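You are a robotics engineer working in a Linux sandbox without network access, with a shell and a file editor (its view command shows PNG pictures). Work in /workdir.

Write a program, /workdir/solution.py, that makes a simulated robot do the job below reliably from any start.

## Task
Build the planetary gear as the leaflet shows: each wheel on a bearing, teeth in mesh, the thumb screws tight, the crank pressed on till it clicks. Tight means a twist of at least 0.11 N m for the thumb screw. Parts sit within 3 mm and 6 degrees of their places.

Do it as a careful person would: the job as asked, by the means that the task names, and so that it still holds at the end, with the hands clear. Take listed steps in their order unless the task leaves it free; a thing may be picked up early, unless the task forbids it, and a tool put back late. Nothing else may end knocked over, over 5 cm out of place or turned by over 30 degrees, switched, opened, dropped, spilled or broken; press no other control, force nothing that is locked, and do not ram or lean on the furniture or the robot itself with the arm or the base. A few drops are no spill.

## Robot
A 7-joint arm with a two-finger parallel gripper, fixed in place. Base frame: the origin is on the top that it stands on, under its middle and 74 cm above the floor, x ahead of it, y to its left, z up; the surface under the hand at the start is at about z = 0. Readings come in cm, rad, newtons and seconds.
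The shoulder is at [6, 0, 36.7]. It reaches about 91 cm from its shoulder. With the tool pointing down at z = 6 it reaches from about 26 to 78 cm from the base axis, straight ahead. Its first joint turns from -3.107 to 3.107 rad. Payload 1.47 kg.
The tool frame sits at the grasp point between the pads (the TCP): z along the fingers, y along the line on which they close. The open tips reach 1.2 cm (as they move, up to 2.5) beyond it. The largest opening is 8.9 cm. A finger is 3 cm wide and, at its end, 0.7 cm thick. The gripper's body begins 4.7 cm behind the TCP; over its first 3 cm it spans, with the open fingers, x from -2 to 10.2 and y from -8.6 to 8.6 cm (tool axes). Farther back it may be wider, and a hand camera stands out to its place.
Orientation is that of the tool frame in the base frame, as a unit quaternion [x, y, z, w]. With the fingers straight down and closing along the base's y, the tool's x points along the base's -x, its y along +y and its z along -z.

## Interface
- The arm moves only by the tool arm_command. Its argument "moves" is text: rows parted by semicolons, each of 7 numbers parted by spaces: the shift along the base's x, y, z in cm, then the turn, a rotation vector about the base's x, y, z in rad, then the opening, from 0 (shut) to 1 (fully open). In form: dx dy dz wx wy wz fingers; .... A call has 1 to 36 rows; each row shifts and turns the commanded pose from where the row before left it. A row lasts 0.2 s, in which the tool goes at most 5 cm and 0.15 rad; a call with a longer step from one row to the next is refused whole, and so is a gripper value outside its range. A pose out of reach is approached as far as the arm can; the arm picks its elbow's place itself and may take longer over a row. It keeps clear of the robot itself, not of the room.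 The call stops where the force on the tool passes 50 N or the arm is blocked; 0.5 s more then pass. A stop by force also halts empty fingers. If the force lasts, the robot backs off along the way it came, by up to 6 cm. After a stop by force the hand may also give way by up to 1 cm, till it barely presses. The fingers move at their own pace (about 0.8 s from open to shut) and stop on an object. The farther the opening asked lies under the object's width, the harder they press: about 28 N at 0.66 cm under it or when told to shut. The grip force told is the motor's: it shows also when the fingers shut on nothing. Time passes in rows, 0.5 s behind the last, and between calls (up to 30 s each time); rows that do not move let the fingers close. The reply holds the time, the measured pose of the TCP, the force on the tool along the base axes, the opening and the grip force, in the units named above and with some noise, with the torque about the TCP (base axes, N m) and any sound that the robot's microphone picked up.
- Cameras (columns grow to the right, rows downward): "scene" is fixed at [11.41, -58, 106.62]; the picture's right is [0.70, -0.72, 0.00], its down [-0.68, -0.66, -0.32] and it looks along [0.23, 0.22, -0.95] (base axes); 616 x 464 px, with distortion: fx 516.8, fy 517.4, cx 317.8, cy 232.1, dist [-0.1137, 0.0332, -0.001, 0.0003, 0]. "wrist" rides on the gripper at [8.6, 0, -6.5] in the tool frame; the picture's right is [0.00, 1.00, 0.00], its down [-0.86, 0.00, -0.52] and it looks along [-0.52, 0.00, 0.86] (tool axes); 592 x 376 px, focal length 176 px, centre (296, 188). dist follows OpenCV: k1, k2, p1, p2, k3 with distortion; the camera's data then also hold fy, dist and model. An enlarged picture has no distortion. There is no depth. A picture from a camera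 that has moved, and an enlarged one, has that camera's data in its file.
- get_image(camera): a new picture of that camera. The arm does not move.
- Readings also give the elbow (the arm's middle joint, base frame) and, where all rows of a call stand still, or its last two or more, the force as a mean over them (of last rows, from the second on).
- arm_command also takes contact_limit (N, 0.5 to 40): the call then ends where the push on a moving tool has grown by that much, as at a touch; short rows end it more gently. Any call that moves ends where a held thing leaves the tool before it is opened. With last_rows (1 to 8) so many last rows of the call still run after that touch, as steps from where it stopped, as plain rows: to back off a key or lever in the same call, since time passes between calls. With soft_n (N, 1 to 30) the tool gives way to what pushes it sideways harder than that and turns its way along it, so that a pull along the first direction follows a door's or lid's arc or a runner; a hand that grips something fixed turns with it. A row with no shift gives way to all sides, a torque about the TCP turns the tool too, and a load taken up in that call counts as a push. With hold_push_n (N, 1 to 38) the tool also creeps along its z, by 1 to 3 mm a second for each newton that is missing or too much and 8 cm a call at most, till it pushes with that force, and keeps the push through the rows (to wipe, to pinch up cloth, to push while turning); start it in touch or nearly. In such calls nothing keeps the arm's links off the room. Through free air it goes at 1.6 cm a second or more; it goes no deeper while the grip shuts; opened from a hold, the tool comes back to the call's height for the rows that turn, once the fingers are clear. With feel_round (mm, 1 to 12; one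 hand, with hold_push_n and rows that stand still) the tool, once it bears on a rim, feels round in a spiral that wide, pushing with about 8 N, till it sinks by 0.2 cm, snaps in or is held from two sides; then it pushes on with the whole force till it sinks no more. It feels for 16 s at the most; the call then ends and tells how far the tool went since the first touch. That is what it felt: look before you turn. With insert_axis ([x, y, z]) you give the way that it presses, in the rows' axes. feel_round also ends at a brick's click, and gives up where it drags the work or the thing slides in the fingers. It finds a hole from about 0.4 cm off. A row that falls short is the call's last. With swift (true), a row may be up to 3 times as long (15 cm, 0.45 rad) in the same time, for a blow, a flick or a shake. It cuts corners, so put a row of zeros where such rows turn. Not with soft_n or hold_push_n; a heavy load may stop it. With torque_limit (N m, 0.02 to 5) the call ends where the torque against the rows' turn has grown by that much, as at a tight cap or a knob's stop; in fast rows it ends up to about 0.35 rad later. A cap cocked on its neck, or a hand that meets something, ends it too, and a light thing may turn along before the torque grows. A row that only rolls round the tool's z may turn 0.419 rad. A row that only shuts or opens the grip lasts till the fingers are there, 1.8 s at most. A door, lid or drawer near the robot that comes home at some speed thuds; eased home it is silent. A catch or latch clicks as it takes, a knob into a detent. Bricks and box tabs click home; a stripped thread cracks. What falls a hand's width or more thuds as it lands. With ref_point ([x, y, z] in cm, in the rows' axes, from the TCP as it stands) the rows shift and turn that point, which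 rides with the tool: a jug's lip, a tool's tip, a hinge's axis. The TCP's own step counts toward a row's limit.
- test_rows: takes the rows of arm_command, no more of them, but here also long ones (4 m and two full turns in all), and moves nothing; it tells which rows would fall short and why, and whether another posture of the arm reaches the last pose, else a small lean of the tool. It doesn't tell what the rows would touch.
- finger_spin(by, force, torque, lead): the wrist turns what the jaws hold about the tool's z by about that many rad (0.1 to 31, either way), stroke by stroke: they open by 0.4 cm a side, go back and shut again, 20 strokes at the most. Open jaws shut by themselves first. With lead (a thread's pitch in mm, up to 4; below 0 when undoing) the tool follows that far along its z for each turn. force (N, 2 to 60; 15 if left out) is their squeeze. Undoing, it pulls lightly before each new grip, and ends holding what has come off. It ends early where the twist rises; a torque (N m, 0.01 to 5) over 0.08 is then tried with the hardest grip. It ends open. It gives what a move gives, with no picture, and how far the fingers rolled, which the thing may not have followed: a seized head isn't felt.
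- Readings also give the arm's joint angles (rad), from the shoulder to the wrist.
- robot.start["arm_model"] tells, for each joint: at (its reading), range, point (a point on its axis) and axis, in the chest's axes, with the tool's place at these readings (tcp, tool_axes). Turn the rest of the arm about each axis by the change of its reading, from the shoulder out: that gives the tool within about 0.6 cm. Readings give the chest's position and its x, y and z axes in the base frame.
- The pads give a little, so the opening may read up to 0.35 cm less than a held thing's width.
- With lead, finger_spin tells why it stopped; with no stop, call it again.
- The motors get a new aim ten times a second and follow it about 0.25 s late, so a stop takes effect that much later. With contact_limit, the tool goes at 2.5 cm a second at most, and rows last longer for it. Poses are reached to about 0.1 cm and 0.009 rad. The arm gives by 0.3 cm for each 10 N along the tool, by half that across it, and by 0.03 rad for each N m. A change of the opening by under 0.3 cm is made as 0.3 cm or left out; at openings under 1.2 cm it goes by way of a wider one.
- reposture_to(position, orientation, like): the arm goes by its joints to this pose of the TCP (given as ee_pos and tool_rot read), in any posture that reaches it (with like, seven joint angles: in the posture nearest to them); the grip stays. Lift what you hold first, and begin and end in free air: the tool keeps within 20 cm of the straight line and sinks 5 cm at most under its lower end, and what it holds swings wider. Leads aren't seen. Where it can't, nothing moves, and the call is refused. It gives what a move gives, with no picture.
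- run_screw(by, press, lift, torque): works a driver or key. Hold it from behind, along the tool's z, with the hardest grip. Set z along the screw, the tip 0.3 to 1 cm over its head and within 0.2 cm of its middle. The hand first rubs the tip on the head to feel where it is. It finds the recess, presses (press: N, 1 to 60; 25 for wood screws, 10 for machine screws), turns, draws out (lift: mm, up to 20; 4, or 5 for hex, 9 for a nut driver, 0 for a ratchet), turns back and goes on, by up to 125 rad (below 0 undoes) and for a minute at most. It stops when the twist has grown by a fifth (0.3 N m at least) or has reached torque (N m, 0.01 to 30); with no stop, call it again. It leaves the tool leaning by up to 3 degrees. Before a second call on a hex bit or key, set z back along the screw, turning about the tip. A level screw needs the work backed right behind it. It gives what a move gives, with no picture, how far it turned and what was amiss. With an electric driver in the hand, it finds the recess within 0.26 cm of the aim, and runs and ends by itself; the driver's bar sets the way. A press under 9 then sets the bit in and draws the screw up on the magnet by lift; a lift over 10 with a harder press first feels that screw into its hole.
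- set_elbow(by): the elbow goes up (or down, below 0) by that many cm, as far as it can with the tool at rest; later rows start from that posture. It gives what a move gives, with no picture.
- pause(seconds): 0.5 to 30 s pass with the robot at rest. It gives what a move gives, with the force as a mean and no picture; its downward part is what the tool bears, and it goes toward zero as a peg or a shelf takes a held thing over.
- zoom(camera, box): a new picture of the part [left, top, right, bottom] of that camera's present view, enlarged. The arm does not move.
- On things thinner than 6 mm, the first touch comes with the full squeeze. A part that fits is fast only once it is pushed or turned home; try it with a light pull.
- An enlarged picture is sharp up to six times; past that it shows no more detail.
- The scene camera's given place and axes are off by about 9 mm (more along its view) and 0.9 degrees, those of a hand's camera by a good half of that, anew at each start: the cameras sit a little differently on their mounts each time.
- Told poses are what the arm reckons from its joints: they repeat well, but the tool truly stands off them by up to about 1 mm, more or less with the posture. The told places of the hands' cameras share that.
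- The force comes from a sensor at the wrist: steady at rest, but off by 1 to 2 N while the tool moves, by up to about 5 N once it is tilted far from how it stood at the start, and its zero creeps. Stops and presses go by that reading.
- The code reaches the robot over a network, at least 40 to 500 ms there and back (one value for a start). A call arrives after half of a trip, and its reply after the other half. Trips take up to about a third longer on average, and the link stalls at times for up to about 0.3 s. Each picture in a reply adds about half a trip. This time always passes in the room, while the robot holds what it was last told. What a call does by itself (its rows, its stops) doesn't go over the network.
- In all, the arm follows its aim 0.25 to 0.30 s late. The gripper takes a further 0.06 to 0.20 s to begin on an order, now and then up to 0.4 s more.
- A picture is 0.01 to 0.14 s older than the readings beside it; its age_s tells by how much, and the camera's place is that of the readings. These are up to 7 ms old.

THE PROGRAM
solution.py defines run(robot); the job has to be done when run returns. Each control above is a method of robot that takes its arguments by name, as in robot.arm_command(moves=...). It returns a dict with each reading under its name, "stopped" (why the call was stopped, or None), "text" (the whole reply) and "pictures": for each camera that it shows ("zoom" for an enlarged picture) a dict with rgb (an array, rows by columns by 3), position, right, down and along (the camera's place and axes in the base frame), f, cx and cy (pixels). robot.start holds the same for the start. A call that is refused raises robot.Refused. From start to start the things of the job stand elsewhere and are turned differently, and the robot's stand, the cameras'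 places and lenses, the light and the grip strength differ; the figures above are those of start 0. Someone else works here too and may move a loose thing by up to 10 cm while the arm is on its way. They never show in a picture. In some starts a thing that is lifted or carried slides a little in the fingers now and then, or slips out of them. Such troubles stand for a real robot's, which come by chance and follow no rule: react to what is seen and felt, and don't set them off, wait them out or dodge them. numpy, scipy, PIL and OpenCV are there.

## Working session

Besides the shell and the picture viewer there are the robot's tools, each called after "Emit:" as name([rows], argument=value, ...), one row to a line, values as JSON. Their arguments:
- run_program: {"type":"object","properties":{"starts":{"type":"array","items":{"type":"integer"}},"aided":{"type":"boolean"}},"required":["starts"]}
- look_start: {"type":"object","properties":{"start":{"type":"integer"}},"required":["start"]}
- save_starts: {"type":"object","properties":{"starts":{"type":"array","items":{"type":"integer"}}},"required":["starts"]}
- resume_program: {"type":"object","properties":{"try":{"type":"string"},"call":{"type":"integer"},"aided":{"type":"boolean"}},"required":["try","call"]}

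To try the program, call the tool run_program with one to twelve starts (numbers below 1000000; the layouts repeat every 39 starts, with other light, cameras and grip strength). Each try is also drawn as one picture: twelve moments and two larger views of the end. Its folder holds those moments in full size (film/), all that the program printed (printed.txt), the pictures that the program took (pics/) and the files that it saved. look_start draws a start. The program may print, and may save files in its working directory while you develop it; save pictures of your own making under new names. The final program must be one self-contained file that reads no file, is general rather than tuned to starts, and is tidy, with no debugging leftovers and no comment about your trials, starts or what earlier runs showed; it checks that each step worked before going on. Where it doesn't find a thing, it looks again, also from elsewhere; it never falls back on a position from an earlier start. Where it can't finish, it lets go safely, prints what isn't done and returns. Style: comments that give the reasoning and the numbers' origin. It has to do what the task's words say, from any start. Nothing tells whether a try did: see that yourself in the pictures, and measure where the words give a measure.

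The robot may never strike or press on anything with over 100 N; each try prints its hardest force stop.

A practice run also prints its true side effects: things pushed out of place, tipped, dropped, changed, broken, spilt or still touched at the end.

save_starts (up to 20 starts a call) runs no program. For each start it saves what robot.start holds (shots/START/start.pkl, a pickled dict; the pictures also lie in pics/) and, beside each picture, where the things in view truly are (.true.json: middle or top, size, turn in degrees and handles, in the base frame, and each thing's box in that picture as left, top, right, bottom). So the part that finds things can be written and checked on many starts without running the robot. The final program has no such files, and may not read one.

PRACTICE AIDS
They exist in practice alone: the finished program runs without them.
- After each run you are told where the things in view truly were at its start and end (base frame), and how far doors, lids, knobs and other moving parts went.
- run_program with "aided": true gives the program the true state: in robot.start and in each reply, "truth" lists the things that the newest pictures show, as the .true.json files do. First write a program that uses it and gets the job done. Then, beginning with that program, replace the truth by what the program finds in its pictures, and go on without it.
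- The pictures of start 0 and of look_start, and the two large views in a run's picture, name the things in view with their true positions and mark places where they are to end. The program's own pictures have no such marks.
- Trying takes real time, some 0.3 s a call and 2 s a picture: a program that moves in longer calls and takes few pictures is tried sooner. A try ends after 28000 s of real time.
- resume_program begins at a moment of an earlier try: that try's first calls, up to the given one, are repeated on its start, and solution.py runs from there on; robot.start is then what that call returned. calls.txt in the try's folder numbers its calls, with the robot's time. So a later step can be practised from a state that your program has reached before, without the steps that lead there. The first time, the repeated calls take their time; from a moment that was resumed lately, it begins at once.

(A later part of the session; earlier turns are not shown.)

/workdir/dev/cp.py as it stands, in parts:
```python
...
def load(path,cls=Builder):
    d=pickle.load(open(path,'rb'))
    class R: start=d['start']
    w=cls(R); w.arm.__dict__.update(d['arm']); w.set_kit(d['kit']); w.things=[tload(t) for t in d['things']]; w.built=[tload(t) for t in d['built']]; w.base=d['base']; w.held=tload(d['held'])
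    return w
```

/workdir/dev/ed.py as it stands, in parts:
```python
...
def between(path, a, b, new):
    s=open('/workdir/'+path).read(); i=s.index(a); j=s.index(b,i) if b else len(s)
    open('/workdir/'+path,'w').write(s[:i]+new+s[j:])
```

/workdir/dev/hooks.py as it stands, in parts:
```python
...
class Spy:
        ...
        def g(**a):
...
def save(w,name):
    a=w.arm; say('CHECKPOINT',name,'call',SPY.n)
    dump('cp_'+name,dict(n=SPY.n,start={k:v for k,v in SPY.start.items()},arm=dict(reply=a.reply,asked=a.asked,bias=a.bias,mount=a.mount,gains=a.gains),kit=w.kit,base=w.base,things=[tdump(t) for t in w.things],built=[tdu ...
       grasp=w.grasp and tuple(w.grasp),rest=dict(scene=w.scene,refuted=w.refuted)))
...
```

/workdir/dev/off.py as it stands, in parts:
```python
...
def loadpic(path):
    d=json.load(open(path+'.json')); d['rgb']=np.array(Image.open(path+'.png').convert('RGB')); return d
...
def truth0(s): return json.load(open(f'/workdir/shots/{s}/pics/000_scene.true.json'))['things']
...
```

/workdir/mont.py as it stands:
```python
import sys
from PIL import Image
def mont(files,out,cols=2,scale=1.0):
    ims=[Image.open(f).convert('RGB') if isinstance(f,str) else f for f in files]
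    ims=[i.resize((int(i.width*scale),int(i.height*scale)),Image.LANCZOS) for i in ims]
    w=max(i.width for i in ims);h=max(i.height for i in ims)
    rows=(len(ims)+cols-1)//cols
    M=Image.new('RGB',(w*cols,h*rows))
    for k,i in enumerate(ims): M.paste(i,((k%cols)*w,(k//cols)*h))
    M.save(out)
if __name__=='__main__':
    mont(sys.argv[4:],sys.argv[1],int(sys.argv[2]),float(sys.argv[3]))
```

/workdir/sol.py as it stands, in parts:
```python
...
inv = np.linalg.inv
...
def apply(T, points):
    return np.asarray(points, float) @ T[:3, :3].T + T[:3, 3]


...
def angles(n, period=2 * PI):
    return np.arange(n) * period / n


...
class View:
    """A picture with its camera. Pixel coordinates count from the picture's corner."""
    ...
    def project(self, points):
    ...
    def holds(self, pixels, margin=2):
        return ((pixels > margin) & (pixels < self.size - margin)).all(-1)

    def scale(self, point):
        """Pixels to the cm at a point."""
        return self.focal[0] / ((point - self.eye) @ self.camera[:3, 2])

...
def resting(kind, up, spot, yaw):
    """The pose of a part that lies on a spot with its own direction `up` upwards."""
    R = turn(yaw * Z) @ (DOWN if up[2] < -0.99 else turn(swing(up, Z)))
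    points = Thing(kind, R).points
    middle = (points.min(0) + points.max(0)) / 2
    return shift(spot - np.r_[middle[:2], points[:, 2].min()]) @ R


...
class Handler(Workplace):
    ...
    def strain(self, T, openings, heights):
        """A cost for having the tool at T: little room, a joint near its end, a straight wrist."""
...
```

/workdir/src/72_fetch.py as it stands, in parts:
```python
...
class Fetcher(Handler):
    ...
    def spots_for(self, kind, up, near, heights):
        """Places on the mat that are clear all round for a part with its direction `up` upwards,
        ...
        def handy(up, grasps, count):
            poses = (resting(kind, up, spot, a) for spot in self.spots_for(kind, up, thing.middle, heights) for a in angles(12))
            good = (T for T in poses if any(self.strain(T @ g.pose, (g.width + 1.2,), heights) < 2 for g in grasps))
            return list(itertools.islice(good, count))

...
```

```bash
cd /workdir && cat dev/fake.py dev/t_edge.py; sed -n 1,177p src/40_view.py
```

```text
"""Dry run: kinematic fake robot, perfect perception, collision check against the true heights."""
import sys; sys.path.insert(0,'/workdir/dev')
from off import *
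import sol, traceback
FITS=pickle.load(open('/workdir/dev/fits.pkl','rb'))
class Fake:
    class Refused(Exception): pass
    def __init__(s,n):
        s.start=Dummy(n).start; s.kin=Kinematics(s.start); s.T=told_pose(s.start); s.q=np.array(s.start['joint angles']); s.o=8.87; s.t=0; s.calls=0
        s.floor=-99; s.width=0; s.aim=None; s.hit=set(); s.ctx=''; s.pics=0; s.check=None
    def reply(s,stopped=None,F=0,text=''):
        s.calls+=1; s.t+=0.8
        q=s.kin.inverse(s.T)
        if q is not None: s.q=q
        return {'t':s.t,'ee_pos':s.T[:3,3].tolist(),'tool_rot':Rotation.from_matrix(s.T[:3,:3]).as_quat().tolist(),'contact_force':[0,0,F],'wrist_torque':[0,0,0],'opening':s.o,'joint angles':s.q.tolist(),'stopped':stopped,'text':text}
    def arm_command(s,moves,contact_limit=None,torque_limit=None,**k):
        rows=np.array([[float(v) for v in r.split()] for r in moves.split(';')]); assert len(rows)<=36 and np.isfinite(rows).all()
        pen=getattr(s,'pen',0)
        for r in rows:
            assert norm(r[:3])<=5 and (norm(r[3:6])<=0.15 or (not r[:3].any() and norm(r[3:6])<=.419)),r
            s.t+=max(0.2,norm(r[:3])/2.5) if contact_limit else 0.2
            o=max(r[6]*8.88,s.width); s.t+=abs(o-s.o)*0.1; s.o=o
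            s.T=shift(r[:3]-pen*Z)@about(s.T[:3,3],r[3:6])@s.T
            pen=max(0,s.floor-s.T[2,3]); s.T[2,3]+=pen
            if s.check: s.check()
            if torque_limit:
                s.turned+=-r[5]
                if s.turned>38: s.spun=1; return s.reply('the torque grew')
            if pen and contact_limit: s.pen=0; return s.reply('touch')
        s.pen=pen
        return dict(s.reply(F=pen/0.04),heard='snap' if pen>.5 and 'crank' in s.ctx else '')
    def reposture_to(s,position,orientation,like):
        s.T=told_pose(dict(ee_pos=position,tool_rot=orientation)); s.t+=3; return s.reply()
    def zoom(s,camera,box):
        p=dict(s.start['pictures']['wrist']); C=s.T@CAMERA; k=592/(box[2]-box[0]); s.t+=.5; s.pics+=1
        p.update(right=C[:3,0],down=C[:3,1],along=C[:3,2],position=C[:3,3],f=p['f']*k,cx=(p['cx']-box[0])*k,cy=(p['cy']-box[1])*k); p.pop('fy',0)
        return {'pictures':{'zoom':p}}
def dry(n,steps=None,verbose=False):
    D=data(n); kit=D['kit']; R=Fake(n)
    truth=[Thing(k,T) for k,v in FITS.items() for s,T,_ in v if s==n and k!='bearing']
    truth+=[Thing('bearing',kit@shift(*at,1.4)) for at in BEARING_PEGS]
    for t in D['truth']:
        if t['name']=='planet gear' and min(norm((np.array(t['centre'])-x.middle)[:2]) for x in truth if x.kind=='planet')>1:
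            truth.append(Thing('planet',shift(np.array(t['centre'])-.7*Z)@turn(rad(t['yaw'])*Z)))
    sol.measure=lambda kind,views,near,kit:(lambda t:(t.pose.copy(),.9) if t and norm((t.middle-near)[:2])<3 else (None,0))(min([t for t in truth if t.kind==kind],key=lambda t:norm(t.middle-near),default=None))
    def note(what,*a):
        if what=='plan': (verbose or not a[2] or a[1]!='direct') and print('   plan',a[0],a[1],a[2] and (round(a[2].grasp.cost,2),round(a[2].opening,1),round(float(a[2].grasp.pose[:3,0]@a[2].grasp.up),2)))
        elif what in('TROUBLE',) or (what=='goal' and a[0]>1): print('  ',what,*a)
    sol.note=note; sol.refine=lambda cues,T,*a:(T,.9)
    class B(Builder):
        def survey(s,tiles,aside=np.zeros(3)):
            def add(*a): pass
            s.maps.add=add; Builder.survey(s,tiles,aside)
        def part_fitter(s,thing,margin=.4):
            f=Builder.part_fitter(s,thing,margin)
            return lambda start,pivot,spread:(start,.9)
        def heights(s,without=None): return Builder.heights(s,without)
        def locate(s): b=s.base; sol.search_level=lambda *a:np.zeros(4); Builder.locate(s); s.base=b
        def planets_heading(s): Builder.planets_heading(s); return 0.
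        def pick(s,thing,pick):
            t=min(truth,key=lambda t:norm(t.middle-thing.middle)); R.skip=t; s.hmap=None; assert norm(t.middle-thing.middle)<.5
            g=s.arm.grip
            def grip(w):
                if w==0: R.width=pick.grasp.width
                g(w)
            s.arm.grip=grip
            try: Builder.pick(s,thing,pick)
            finally: s.arm.grip=g
            truth.remove(t)
        def let_go(s):
            t=Builder.let_go(s); R.width=0; R.floor=-99
            if norm((t.middle-s.base[:3,3])[:2])>7: truth.append(Thing(t.kind,t.pose@about((0,0,1.105),PI*X) if t.kind=='spacer' and t.pose[2,2]<-.7 else t.pose)); R.skip=truth[-1]
            s.hmap=None; return t
        def move_part(s,thing,seats=()):
            if verbose: at=inv(kit)@thing.pose; print('   move',thing.kind,at[:3,3],'axis',at[:3,2],'reach',round(norm((thing.middle-s.arm.kin.shoulder)[:2])),'rel heading',round(wrap(heading(thing.pose[:3,2])-heading(s.arm.kin.shoulder-thing.middle)),2))
            return Builder.move_part(s,thing,seats)
        def recover(s): raise Hopeless('stop')
        def carry(s,goals,hover,enough=0.):
            g=Builder.carry(s,goals,hover,enough); R.floor=(g@inv(s.held.pose))[2,3]; return g
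        def work_in(s,T,step,axis): R.floor=T[2,3]+max(step.bites-.15,0); return Builder.work_in(s,T,step,axis)
        def find_mouth(s,T,step,axis): R.floor=T[2,3]+step.bites-.15; s.touch_at(shift(0,0,step.entry+.35)@T,1,3)
        def tap_in(s,T): R.spun=R.turned=0; R.floor=T[2,3]-LEAD_IN; print('   tap lean',round(np.degrees(np.arccos(-R.T[2,2]))),R.q); return Builder.tap_in(s,T)
        def screw_down(s,free):
            R.width=1.85; r=Builder.screw_down(s,free); R.width=0; return r
        def find_head(s,screw): return s.base@shift(*screw.pose[:2,3],PIN_TOP-LEAD_IN-THREAD*R.spun)
        def press(s,part,spot,opening,start,limit=44):
            R.floor=apply(s.base@part.pose,spot)[2]+tip_reach(opening); r=Builder.press(s,part,spot,opening,start,limit); R.floor=-99; return r
    w=B(R); w.set_kit(kit); w.maps=Survey(kit); w.hmap=None; R.skip=None
    for b,d in D['survey']: w.maps.add(b,vload(d),kit,[])
    def check():
        if w.hmap is None:
            w.hmap=w.fixed.copy()
            for t in truth:
                if t is not R.skip: w.hmap.add(t.pose,t.solid)
            for t in w.built[:-1 if 'screw' in R.ctx and w.built[-1].kind=='screw' and len(w.built)>int(R.ctx[5:])+1 else None]: w.hmap.add(w.base@t.pose,t.solid)
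        g=w.hmap.gap(apply(R.T,np.vstack(hand_points(round(R.o,1)))),0.0)
        if g<-0.08 and R.ctx not in R.hit: R.hit.add(R.ctx); print('   COLLISION',R.ctx,round(g,2),apply(inv(kit),R.T[:3,3]),R.o,[f.name for f in traceback.extract_stack() if 'sol.py' in f.filename][-6:])
    R.check=check
    w.survey(TILES); times=[round(R.t)]
    for i,step in enumerate(STEPS):
        if steps and step.kind not in steps: w.built.append(Thing(step.kind,shift(step.place)@turn(PIN_ANGLES[0]*Z*(step.kind=='carrier')))); continue
        R.ctx=f'{step.kind}{i}'; t0=R.t; c0=time.time(); w.hmap=None
        try: w.do(step)
        except Trouble as e: print('   FAILED',R.ctx,e); break
        times.append((step.kind[:2],round(R.t-t0),round(time.time()-c0)))
    w.withdraw(); print(n,'t',round(R.t),'calls',R.calls,'pics',R.pics,' '.join(str(t).replace(' ','').replace("'",'') for t in times),flush=True)
if __name__=='__main__':
    for n in [int(a) for a in sys.argv[1].split(',')]: dry(n,sys.argv[2].split(',') if len(sys.argv)>2 else None,len(sys.argv)>3)
import sys; sys.path.insert(0,'/workdir/dev')
from cp import *
import sol
rng=np.random.default_rng(int(sys.argv[2]) if len(sys.argv)>2 else 0); N=int(sys.argv[1])
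KD=sys.argv[3] if len(sys.argv)>3 else 'screw'; IDX={'screw':13,'spacer':9}[KD]
Ws=[load(f'/workdir/runs/017_start{s}/cp_{IDX}.pkl') for s in (15,10,8,0,51)]
res=[]; hows=[]
for i in range(N):
    w=Ws[i%5]; w.things=[t for t in w.things if apply(inv(w.kit),t.middle)[0]>35 and t.merit>0 and t.kind!='screw']
    lean=rng.choice([PI/2,1.12],p=[.75,.25]) if KD=='screw' else PI/2
    while True:
        side=rng.choice(['front','right','back','left'],p=[.55,.25,.1,.1])
        R=turn(rng.uniform(0,2*PI)*Z)@turn(lean*Y); d=rng.uniform(.6,2.6); u=rng.uniform(0,1)
        at={'front':(-28+56*u,-20-d),'right':(31+d,-18+28*u),'back':(-28+56*u,13+min(d,1.4)),'left':(-31-d,-18+28*u)}[side]
        T=shift(*(np.array(at)-apply(R,(0,0,2.0 if KD=='screw' else 1.1))[:2]),-Thing(KD,R).points[:,2].min())@R
        P=Thing(KD,T).points
        if not (inside(MAT,P)&(P[:,2]<MAT_TOP)).any() and 30<norm(((w.kit@T)[:3,3]-w.arm.kin.shoulder)[:2])<78: break
    t=Thing(KD,w.kit@T); h=w.heights(); t0=time.time()
    seats=[w.base@shift(STEPS[IDX].place)@turn(a*Z) for a in angles(24)]
    pick=w.plan(t,[g for g in grasps_of(t) if g.fitting],lambda g:seats,h); how='direct'
    if not pick:
        how='move'; ways=w.ways_to_move(t,h,seats)
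        for gf in ways: pick=pick or w.plan(t,grasps_of(t),gf,h)
    if not pick:
        how='awk'; G=awkward_grasps(t)
        for gf in ways: pick=pick or w.plan(t,G,gf,h)
    g=pick and pick.grasp
    if not pick or (how=='awk' and g.cost>.9):
        ok=[x for x in G if h.room(t.pose@x.pose,(x.width+.6,x.width))]
        print(i,side,np.round(at,1),'d %.1f'%d,'lean',round(np.degrees(lean)),'head',round(np.degrees(heading(T[:3,2]))),'reach',round(norm((t.middle-w.arm.kin.shoulder)[:2])),how,g and (round(g.cost,2),g.width),'roomy',len(ok),'%.1fs'%(time.time()-t0),flush=True)
    hows.append(how=='awk'); res.append(np.inf if not pick else g.cost)
res=np.array(res); print('none',np.isinf(res).mean(),'awk',np.mean(hows))
# ---------------------------------------------------------------- pictures

class View:
    """A picture with its camera. Pixel coordinates count from the picture's corner."""

    def __init__(self, picture, mount=np.zeros(6), gains=np.ones(3)):
        self.picture, self.gains = picture, gains
        self.told = shift(picture["position"])
        self.told[:3, :3] = np.stack([picture[k] for k in ("right", "down", "along")], 1)
        self.size = np.array(picture["rgb"].shape[1::-1], float)
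        self.focal = np.array([picture["f"], picture.get("fy", picture["f"])])
        self.centre = np.array([picture["cx"], picture["cy"]])
        self.correct(mount)

    def correct(self, mount):
        self.camera = self.told @ twist(mount)
        self.eye = self.camera[:3, 3]

    def project(self, points):
        p = (np.asarray(points, float) - self.eye) @ self.camera[:3, :3]
        xy = p[..., :2] / np.maximum(p[..., 2:], 1e-3)
        if "dist" in self.picture:
            k1, k2 = self.picture["dist"][:2]
            r2 = np.minimum((xy ** 2).sum(-1, keepdims=True), 1.0)
            xy = xy * (1 + k1 * r2 + k2 * r2 ** 2)
        return self.centre + self.focal * xy

    def ray(self, pixel):
        return unit(self.camera[:3, :3] @ np.r_[(pixel - self.centre) / self.focal, 1])

    def holds(self, pixels, margin=2):
        return ((pixels > margin) & (pixels < self.size - margin)).all(-1)

    def scale(self, point):
        """Pixels to the cm at a point."""
        return self.focal[0] / ((point - self.eye) @ self.camera[:3, 2])

    def rgb(self):
        balanced = (self.picture["rgb"] * self.gains).astype(np.float32)
        return cv2.GaussianBlur(balanced, (0, 0), 0.6)

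    def light(self):
        return log_light(self.rgb)

    def pale(self):
        """Like light, with all strong colours dark."""
        return log_light(self.rgb.min(-1, keepdims=True))

    def from_above(self, image, frame, box, z, cell):
        """The image laid on the plane z of a frame (rows along y), and where it is known."""
        pixels = self.project(apply(frame, plane_grid(box, z, cell)))
        return sample(image, pixels), self.holds(pixels)


def plane_grid(box, z, cell):
    x, y = np.meshgrid(np.arange(box[0], box[1], cell), np.arange(box[2], box[3], cell))
    return np.stack([x, y, np.full(x.shape, z)], -1)


def sample(image, pixels):
    at = np.clip(pixels - 0.5, -1e4, 1e4).astype(np.float32)
    return cv2.remap(image, at[..., 0], at[..., 1], cv2.INTER_LINEAR, borderMode=cv2.BORDER_REPLICATE)


def log_light(rgb):
    """Brightness on a scale on which contrasts do not depend on the exposure."""
    return np.log(rgb.mean(-1) + 12).astype(np.float32)


def colourfulness(rgb, kind):
    """Saturation where the hue is that of the part, falling to zero for other hues."""
    r, g, b = np.moveaxis(rgb, -1, 0)
    u, v = r - (g + b) / 2, (g - b) * 0.866
    hue, spread = HUES[kind]
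    off = abs(wrap(np.arctan2(v, u) - rad(hue))) / rad(spread)
    return (np.hypot(u, v) / (rgb.max(-1) + 10) * np.clip(3 - 2 * off, 0, 1)).astype(np.float32)


def find_edges(image, pixels, normals, reach, sign):
    """Along each normal, the place and height of the strongest step within `reach` pixels.

    sign is 1 where the image rises along the normal, -1 where it falls, 0 for either."""
    along = np.arange(-reach - 1.5, reach + 1.6, 0.5)
    profile = sample(image, pixels[:, None] + along[None, :, None] * normals[:, None])
    steps, along = profile[:, 4:] - profile[:, :-4], along[2:-2]
    sign = np.broadcast_to(sign, len(pixels))[:, None]
    steps = np.where(sign == 0, abs(steps), steps * sign)
    best = np.argmax(steps[:, 1:-1] * np.exp(-0.5 * (along[1:-1] / reach) ** 2), 1) + 1
    before, peak, after = (steps[np.arange(len(best)), best + k] for k in (-1, 0, 1))
    between = np.clip(0.5 * (before - after) / np.minimum(before - 2 * peak + after, -1e-6), -1, 1)
    return pixels + (along[best] + 0.5 * between)[:, None] * normals, peak


def rim(view, T, radius, z, sign, centre=(0, 0), count=48):
    """A circle in the frame T: its points, their outward normals in the picture, and the sign."""
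    points = polar(radius, angles(count), z) + (*centre[:2], 0)
    pixels = view.project(apply(T, points))
    tangents = np.roll(pixels, -1, 0) - np.roll(pixels, 1, 0)
    normals = tangents[:, ::-1] * [1, -1] / norm(tangents, axis=1, keepdims=True)
    normals *= np.sign((normals * (pixels - pixels.mean(0))).sum())
    return points, normals, np.full(count, sign)


def joined(curves):
    return [np.concatenate(column) for column in zip(*curves)]


def silhouette(view, T, pieces, zoom=1.0):
    mask = np.zeros((view.size[::-1] * zoom).astype(int), np.uint8)
    for piece in pieces:
        hull = cv2.convexHull(((view.project(apply(T, piece)) * zoom - 0.5) * 16).astype(np.int32))
        cv2.fillConvexPoly(mask, hull, 1, shift=4)
    return mask


def outline(view, T, pieces, sign, whole=None, spacing=4):
    """Like rim, for the outline of a union of convex pieces, which may be part of a whole."""
    points, normals = [], []
    for piece in pieces:
        pixels = view.project(apply(T, piece))
        order = cv2.convexHull(pixels.astype(np.float32), returnPoints=False).ravel()
        a, b = order, np.roll(order, -1)
        sides = pixels[b] - pixels[a]
        lengths = np.maximum(norm(sides, axis=1), 1e-6)
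        ends = np.cumsum(lengths)
        at = np.arange(spacing / 2, min(ends[-1], 4000), spacing)
        side = np.searchsorted(ends, at)
        share = (1 - (ends[side] - at) / lengths[side])[:, None]
        points.append(piece[a[side]] * (1 - share) + piece[b[side]] * share)
        normals.append((sides[:, ::-1] * [1, -1] / lengths[:, None])[side])
    points, normals = np.vstack(points), np.vstack(normals)
    beyond = view.project(apply(T, points)) + 2.5 * normals
    bare = sample(silhouette(view, T, whole or pieces), beyond[None])[0] == 0
    return points[bare], normals[bare], np.full(bare.sum(), sign)


def fit_edges(cues, place, x, spread, reaches):
    """Moves a model till its curves lie on the edges in the pictures.

    place(x) gives the model's pose. A cue is a view, an image of it, curves(view, pose) and the
    least step in that image that counts as an edge. x is held to its first value with the
    standard deviations `spread`. Returns x and the share of the curves' points that ended
    on an edge; `reaches` are the distances in pixels within which each round looks for one."""
    x0, misses = np.array(x, float), np.ones(1)
    for reach in reaches:
        T, found, total = place(x), [], 0
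        for view, image, curves, least_step in cues:
            points, normals, signs = curves(view, T)
            pixels = view.project(apply(T, points))
            seen = view.holds(pixels)
            if not seen.any():
                continue
            edges, steps = find_edges(image, pixels[seen], normals[seen], reach, signs[seen])
            clear = steps > least_step
            found.append((view, points[seen][clear], edges[clear], normals[seen][clear]))
            total += seen.sum()
        if sum(len(f[1]) for f in found) < 12:
            return x, 0.0

        def distances(x):
            T = place(x)
            return np.concatenate([((v.project(apply(T, p)) - e) * n).sum(1) for v, p, e, n in found])

        def residuals(x):
            # Cauchy weights; neighbouring points err alike, so the prior counts threefold.
            d, soft = distances(x), max(0.7, reach / 3)
            return np.r_[np.sign(d) * soft * np.sqrt(np.log1p((d / soft) ** 2)), 3 * (x - x0) / spread]

        x = least_squares(residuals, x, x_scale=spread, max_nfev=8).x
        misses = abs(distances(x))
    place(x)
    return x, (misses < 0.75 * reaches[-1]).sum() / total
```

```bash
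cd /workdir && cat > dev/t_slips.py <<'E'
import sys,re; sys.path.insert(0,'/workdir/dev')
from off import *
for f in sorted(glob.glob('/workdir/runs/*/log.txt')):
    cps=glob.glob(f[:-7]+'cp_*.pkl')
    if not cps: continue
    kit=pickle.load(open(cps[0],'rb'))['kit']; t0=None; kind=None; last=None
    for l in open(f):
        m=re.match(r'(\d+) (\w+) .*? t([\d.]+) \[([^]]*)\].* o([\d.]+) g',l)
        if m:
            t=float(m[3]); p=np.array(m[4].split(),float)
            if t0 and float(m[5])<0.3 and last[2]>0.5:
                print(f.split('/')[3],kind,m[2],'dt %.1f..%.1f'%(last[0]-t0,t-t0),'at',np.round(apply(inv(kit),p),1),'from',np.round(apply(inv(kit),p0),1),'left' in l); t0=None
            if t0 and float(m[5])>last[2]+.3: t0=None
            last=(t,p,float(m[5]))
        if l.startswith('# picked'): kind=l.split()[2]; t0,p0=last[:2]
E
python3 dev/t_slips.py
```

```text
011_start3 planet arm_com dt 1.1..3.5 at [-3.  -6.1 11.5] from [-15.4 -22.1   3. ] True
016_start43 screw arm_com dt 1.3..3.2 at [14.   0.6 12.4] from [15.4  3.3  3.6] True
017_start10 screw repostu dt 2.6..5.0 at [15.1 -2.4  7.7] from [14.8 -3.1  4. ] True
017_start13 planet arm_com dt 4.5..5.7 at [ 12.8 -10.4  15.1] from [ 18.2 -16.7   3.5] False
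017_start4 planet arm_com dt 1.3..3.2 at [ 0.6 -8.8 12.1] from [  3.5 -21.3   3.4] True
017_start4 ring arm_com dt 1.3..2.6 at [-14.4  -0.3  15. ] from [-15.4  -0.1   4.2] True
017_start4 crank arm_com dt 0.0..1.5 at [-18.5 -22.    5.9] from [-18.6 -22.    4.1] True
017_start4 crank arm_com dt 1.2..3.7 at [ -5.6 -19.3   7.6] from [-18.3 -23.    2.9] True
017_start4 crank arm_com dt 1.3..2.5 at [19.   4.6  7.2] from [19.   4.5  3.4] True
017_start4 crank arm_com dt 0.0..1.3 at [20.   4.8  5.3] from [20.   4.8  3.4] True
017_start45 screw repostu dt 3.2..7.8 at [15.6  3.4  8.4] from [15.7  3.5  3.8] True
020_start1 crank repostu dt 3.0..8.6 at [19.8  2.9 11.1] from [19.7  2.9  4.3] True
020_start1 crank repostu dt 2.7..7.4 at [24.9  1.6  7.4] from [24.9  1.5  3.5] True
020_start14 spacer arm_com dt 1.2..2.9 at [ 8.6  0.7 10.5] from [18.1 -4.2  4.2] True
020_start14 screw arm_com dt 1.2..2.6 at [  5.5 -14.6   9.3] from [  5.4 -14.7   3.6] True
020_start43 bearing arm_com dt 1.2..5.4 at [-2.1 -0.5 11.8] from [-21.8 -15.8   3.9] True
020_start49 spacer arm_com dt 1.5..3.7 at [22.7  6.4 11.5] from [22.7  6.4  3.7] True
020_start49 screw repostu dt 2.8..4.2 at [-14.2 -20.1   9.2] from [-14.2 -20.1   3.5] True
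020_start7 screw arm_com dt 6.9..8.4 at [  6.2 -10.9  10. ] from [  8.6 -22.2   2.8] True
```

```bash
cd /workdir && for d in runs/020_*; do echo $d $(stat -c %y $d/cp_0.pkl | cut -c12-19) $(stat -c %y $d/log.txt | cut -c12-19) $(stat -c %y $d/film.png | cut -c12-19) $(ls $d/pics | wc -l); done
```

```text
runs/020_start1 04:47:37 06:27:33 00:00:00 396
runs/020_start11 04:48:12 05:17:18 00:00:00 276
runs/020_start14 04:47:24 06:16:33 00:00:00 372
runs/020_start42 04:47:05 06:18:21 00:00:00 332
runs/020_start43 04:47:40 05:02:19 00:00:00 162
runs/020_start47 04:47:24 06:26:56 00:00:00 362
runs/020_start48 04:48:10 06:24:59 00:00:00 336
runs/020_start49 04:47:23 06:34:43 00:00:00 384
runs/020_start5 04:47:31 06:13:46 00:00:00 348
runs/020_start57 04:47:40 06:16:14 00:00:00 324
runs/020_start7 04:47:01 06:06:26 00:00:00 474
runs/020_start84 04:47:22 06:22:23 00:00:00 342
```

```bash
cd /workdir && cp -r src src_v020 && cat dev/ed.py && cat > /tmp/p1.py <<'E'
import sys; sys.path.insert(0,'/workdir/dev')
from ed import *
# --- goals
between('src/72_fetch.py','        def handy(up, grasps, count):','        stands = handy(','''        def handy(up, grasps, count):
            poses = []
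            for spot in self.spots_for(kind, up, thing.middle, heights):
                turns = [resting(kind, up, spot, a) for a in angles(12)]
                good = (T for T in turns if any(self.strain(T @ g.pose, (g.width + 1.2,), heights) < 2 for g in grasps))
                if abs(up[2]) > 0.7 and kind not in ("carrier", "crank"):   # round: all headings are alike
                    good = turns if next(good, None) is not None else []
                poses += good
                if len(poses) >= count:
                    break
            return poses

''')
E
sed -n 1,7p dev/ed.py
```

```text
def sub(path, old, new, count=1):
    s=open('/workdir/'+path).read()
    assert s.count(old)>=1, (path, old[:70])
    open('/workdir/'+path,'w').write(s.replace(old,new) if count==0 else s.replace(old,new,count))
def between(path, a, b, new):
    s=open('/workdir/'+path).read(); i=s.index(a); j=s.index(b,i) if b else len(s)
    open('/workdir/'+path,'w').write(s[:i]+new+s[j:])
def sub(path, old, new, count=1):
    s=open('/workdir/'+path).read()
    assert s.count(old)>=1, (path, old[:70])
    open('/workdir/'+path,'w').write(s.replace(old,new) if count==0 else s.replace(old,new,count))
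def between(path, a, b, new):
    s=open('/workdir/'+path).read(); i=s.index(a); j=s.index(b,i) if b else len(s)
    open('/workdir/'+path,'w').write(s[:i]+new+s[j:])
```

```bash
cd /workdir && python3 - <<'E'
import sys; sys.path.insert(0,'dev')
from off import *
import os
fs=sorted(glob.glob('runs/020_start43/pics/*.json')); out=[]
P=np.array([20.3,-34.4,1.9])
for f in fs:
    if 'zoom' not in f: continue
    n=int(os.path.basename(f).split('_')[0])
    v=View(loadpic(f[:-5])); u=v.project(P)
    if v.holds(u,25) and n>20:
        s=v.scale(P); r=int(3.5*s); im=np.pad(v.picture['rgb'],((r,r),(r,r),(0,0)))[int(u[1]):int(u[1])+2*r,int(u[0]):int(u[0])+2*r]
        out.append(cv2.resize(im,(240,240),interpolation=cv2.INTER_CUBIC)); print(n,round(s),end='; ')
out=out[-10:]
Image.fromarray(np.vstack([np.hstack(out[:5]),np.hstack(out[5:10])])).save('v/a.png')
for s in range(20):
    print(s,[t['centre'][2] for t in truth0(s) if 'screw' in t['name']],end=' ')
E
```

```text
38 16; 150 18; 280 15; 310 22; 328 14; 333 14; Traceback (most recent call last):
  File "<stdin>", line 14, in <module>
    return _nx.concatenate(arrs, 0, dtype=dtype, casting=casting)
           ~~~~~~~~~~~~~~~^^^^^^^^^^^^^^^^^^^^^^^^^^^^^^^^^^^^^^^
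ValueError: all the input array dimensions except for the concatenation axis must match exactly, but along dimension 1, the array at index 0 has size 1200 and the array at index 1 has size 240
```

View /workdir/v/a.png

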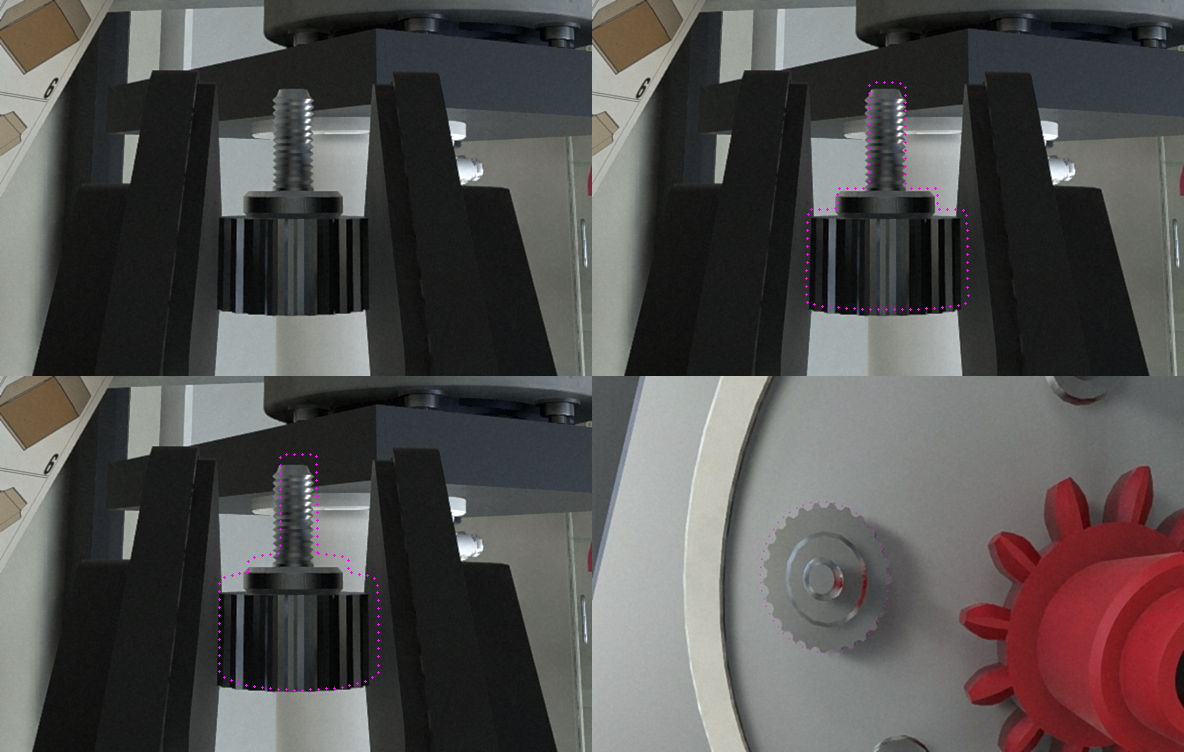

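```bash
cd /workdir && python3 - <<'E'
import sys; sys.path.insert(0,'dev')
from off import *
import os
fs=sorted(glob.glob('runs/020_start43/pics/*.json')); out=[]
P=np.array([20.3,-34.4,1.9])
for f in fs:
    if 'zoom' not in f: continue
    n=int(os.path.basename(f).split('_')[0])
    v=View(loadpic(f[:-5])); u=v.project(P)
    if v.holds(u,25) and n>40:
        s=v.scale(P); r=int(3.5*s); im=np.pad(v.picture['rgb'],((r,r),(r,r),(0,0)))[int(u[1]):int(u[1])+2*r,int(u[0]):int(u[0])+2*r]
        out.append(cv2.resize(im,(240,240),interpolation=cv2.INTER_CUBIC))
Image.fromarray(np.hstack(out)).save('v/a.png')
for s in range(20):
    print(s,[round(t['centre'][2],1) for t in truth0(s) if 'screw' in t['name']],end=' ')
E
```

```text
0 [1.7, 1.7, 1.7] 1 [1.7, 1.7, 1.7] 2 [1.7, 1.0, 1.7] 3 [1.7, 1.7, 1.7] 4 [1.7, 1.7, 1.7] 5 [0.9, 1.7, 1.7] 6 [1.7, 1.7, 1.7] 7 [1.0, 1.7, 1.7] 8 [1.7, 1.0, 1.7] 9 [1.7, 0.9, 1.7] 10 [1.7, 1.7, 0.9] 11 [1.7, 1.7, 0.9] 12 [1.7, 1.7, 1.7] 13 [1.7, 1.7, 1.7] 14 [1.7, 1.7, 1.7] 15 [1.7, 0.9, 1.7] 16 [1.7, 1.7, 1.7] 17 [1.7, 1.7, 1.7] 18 [0.9, 1.7, 1.7] 19 [1.7, 1.7, 1.7] 
```

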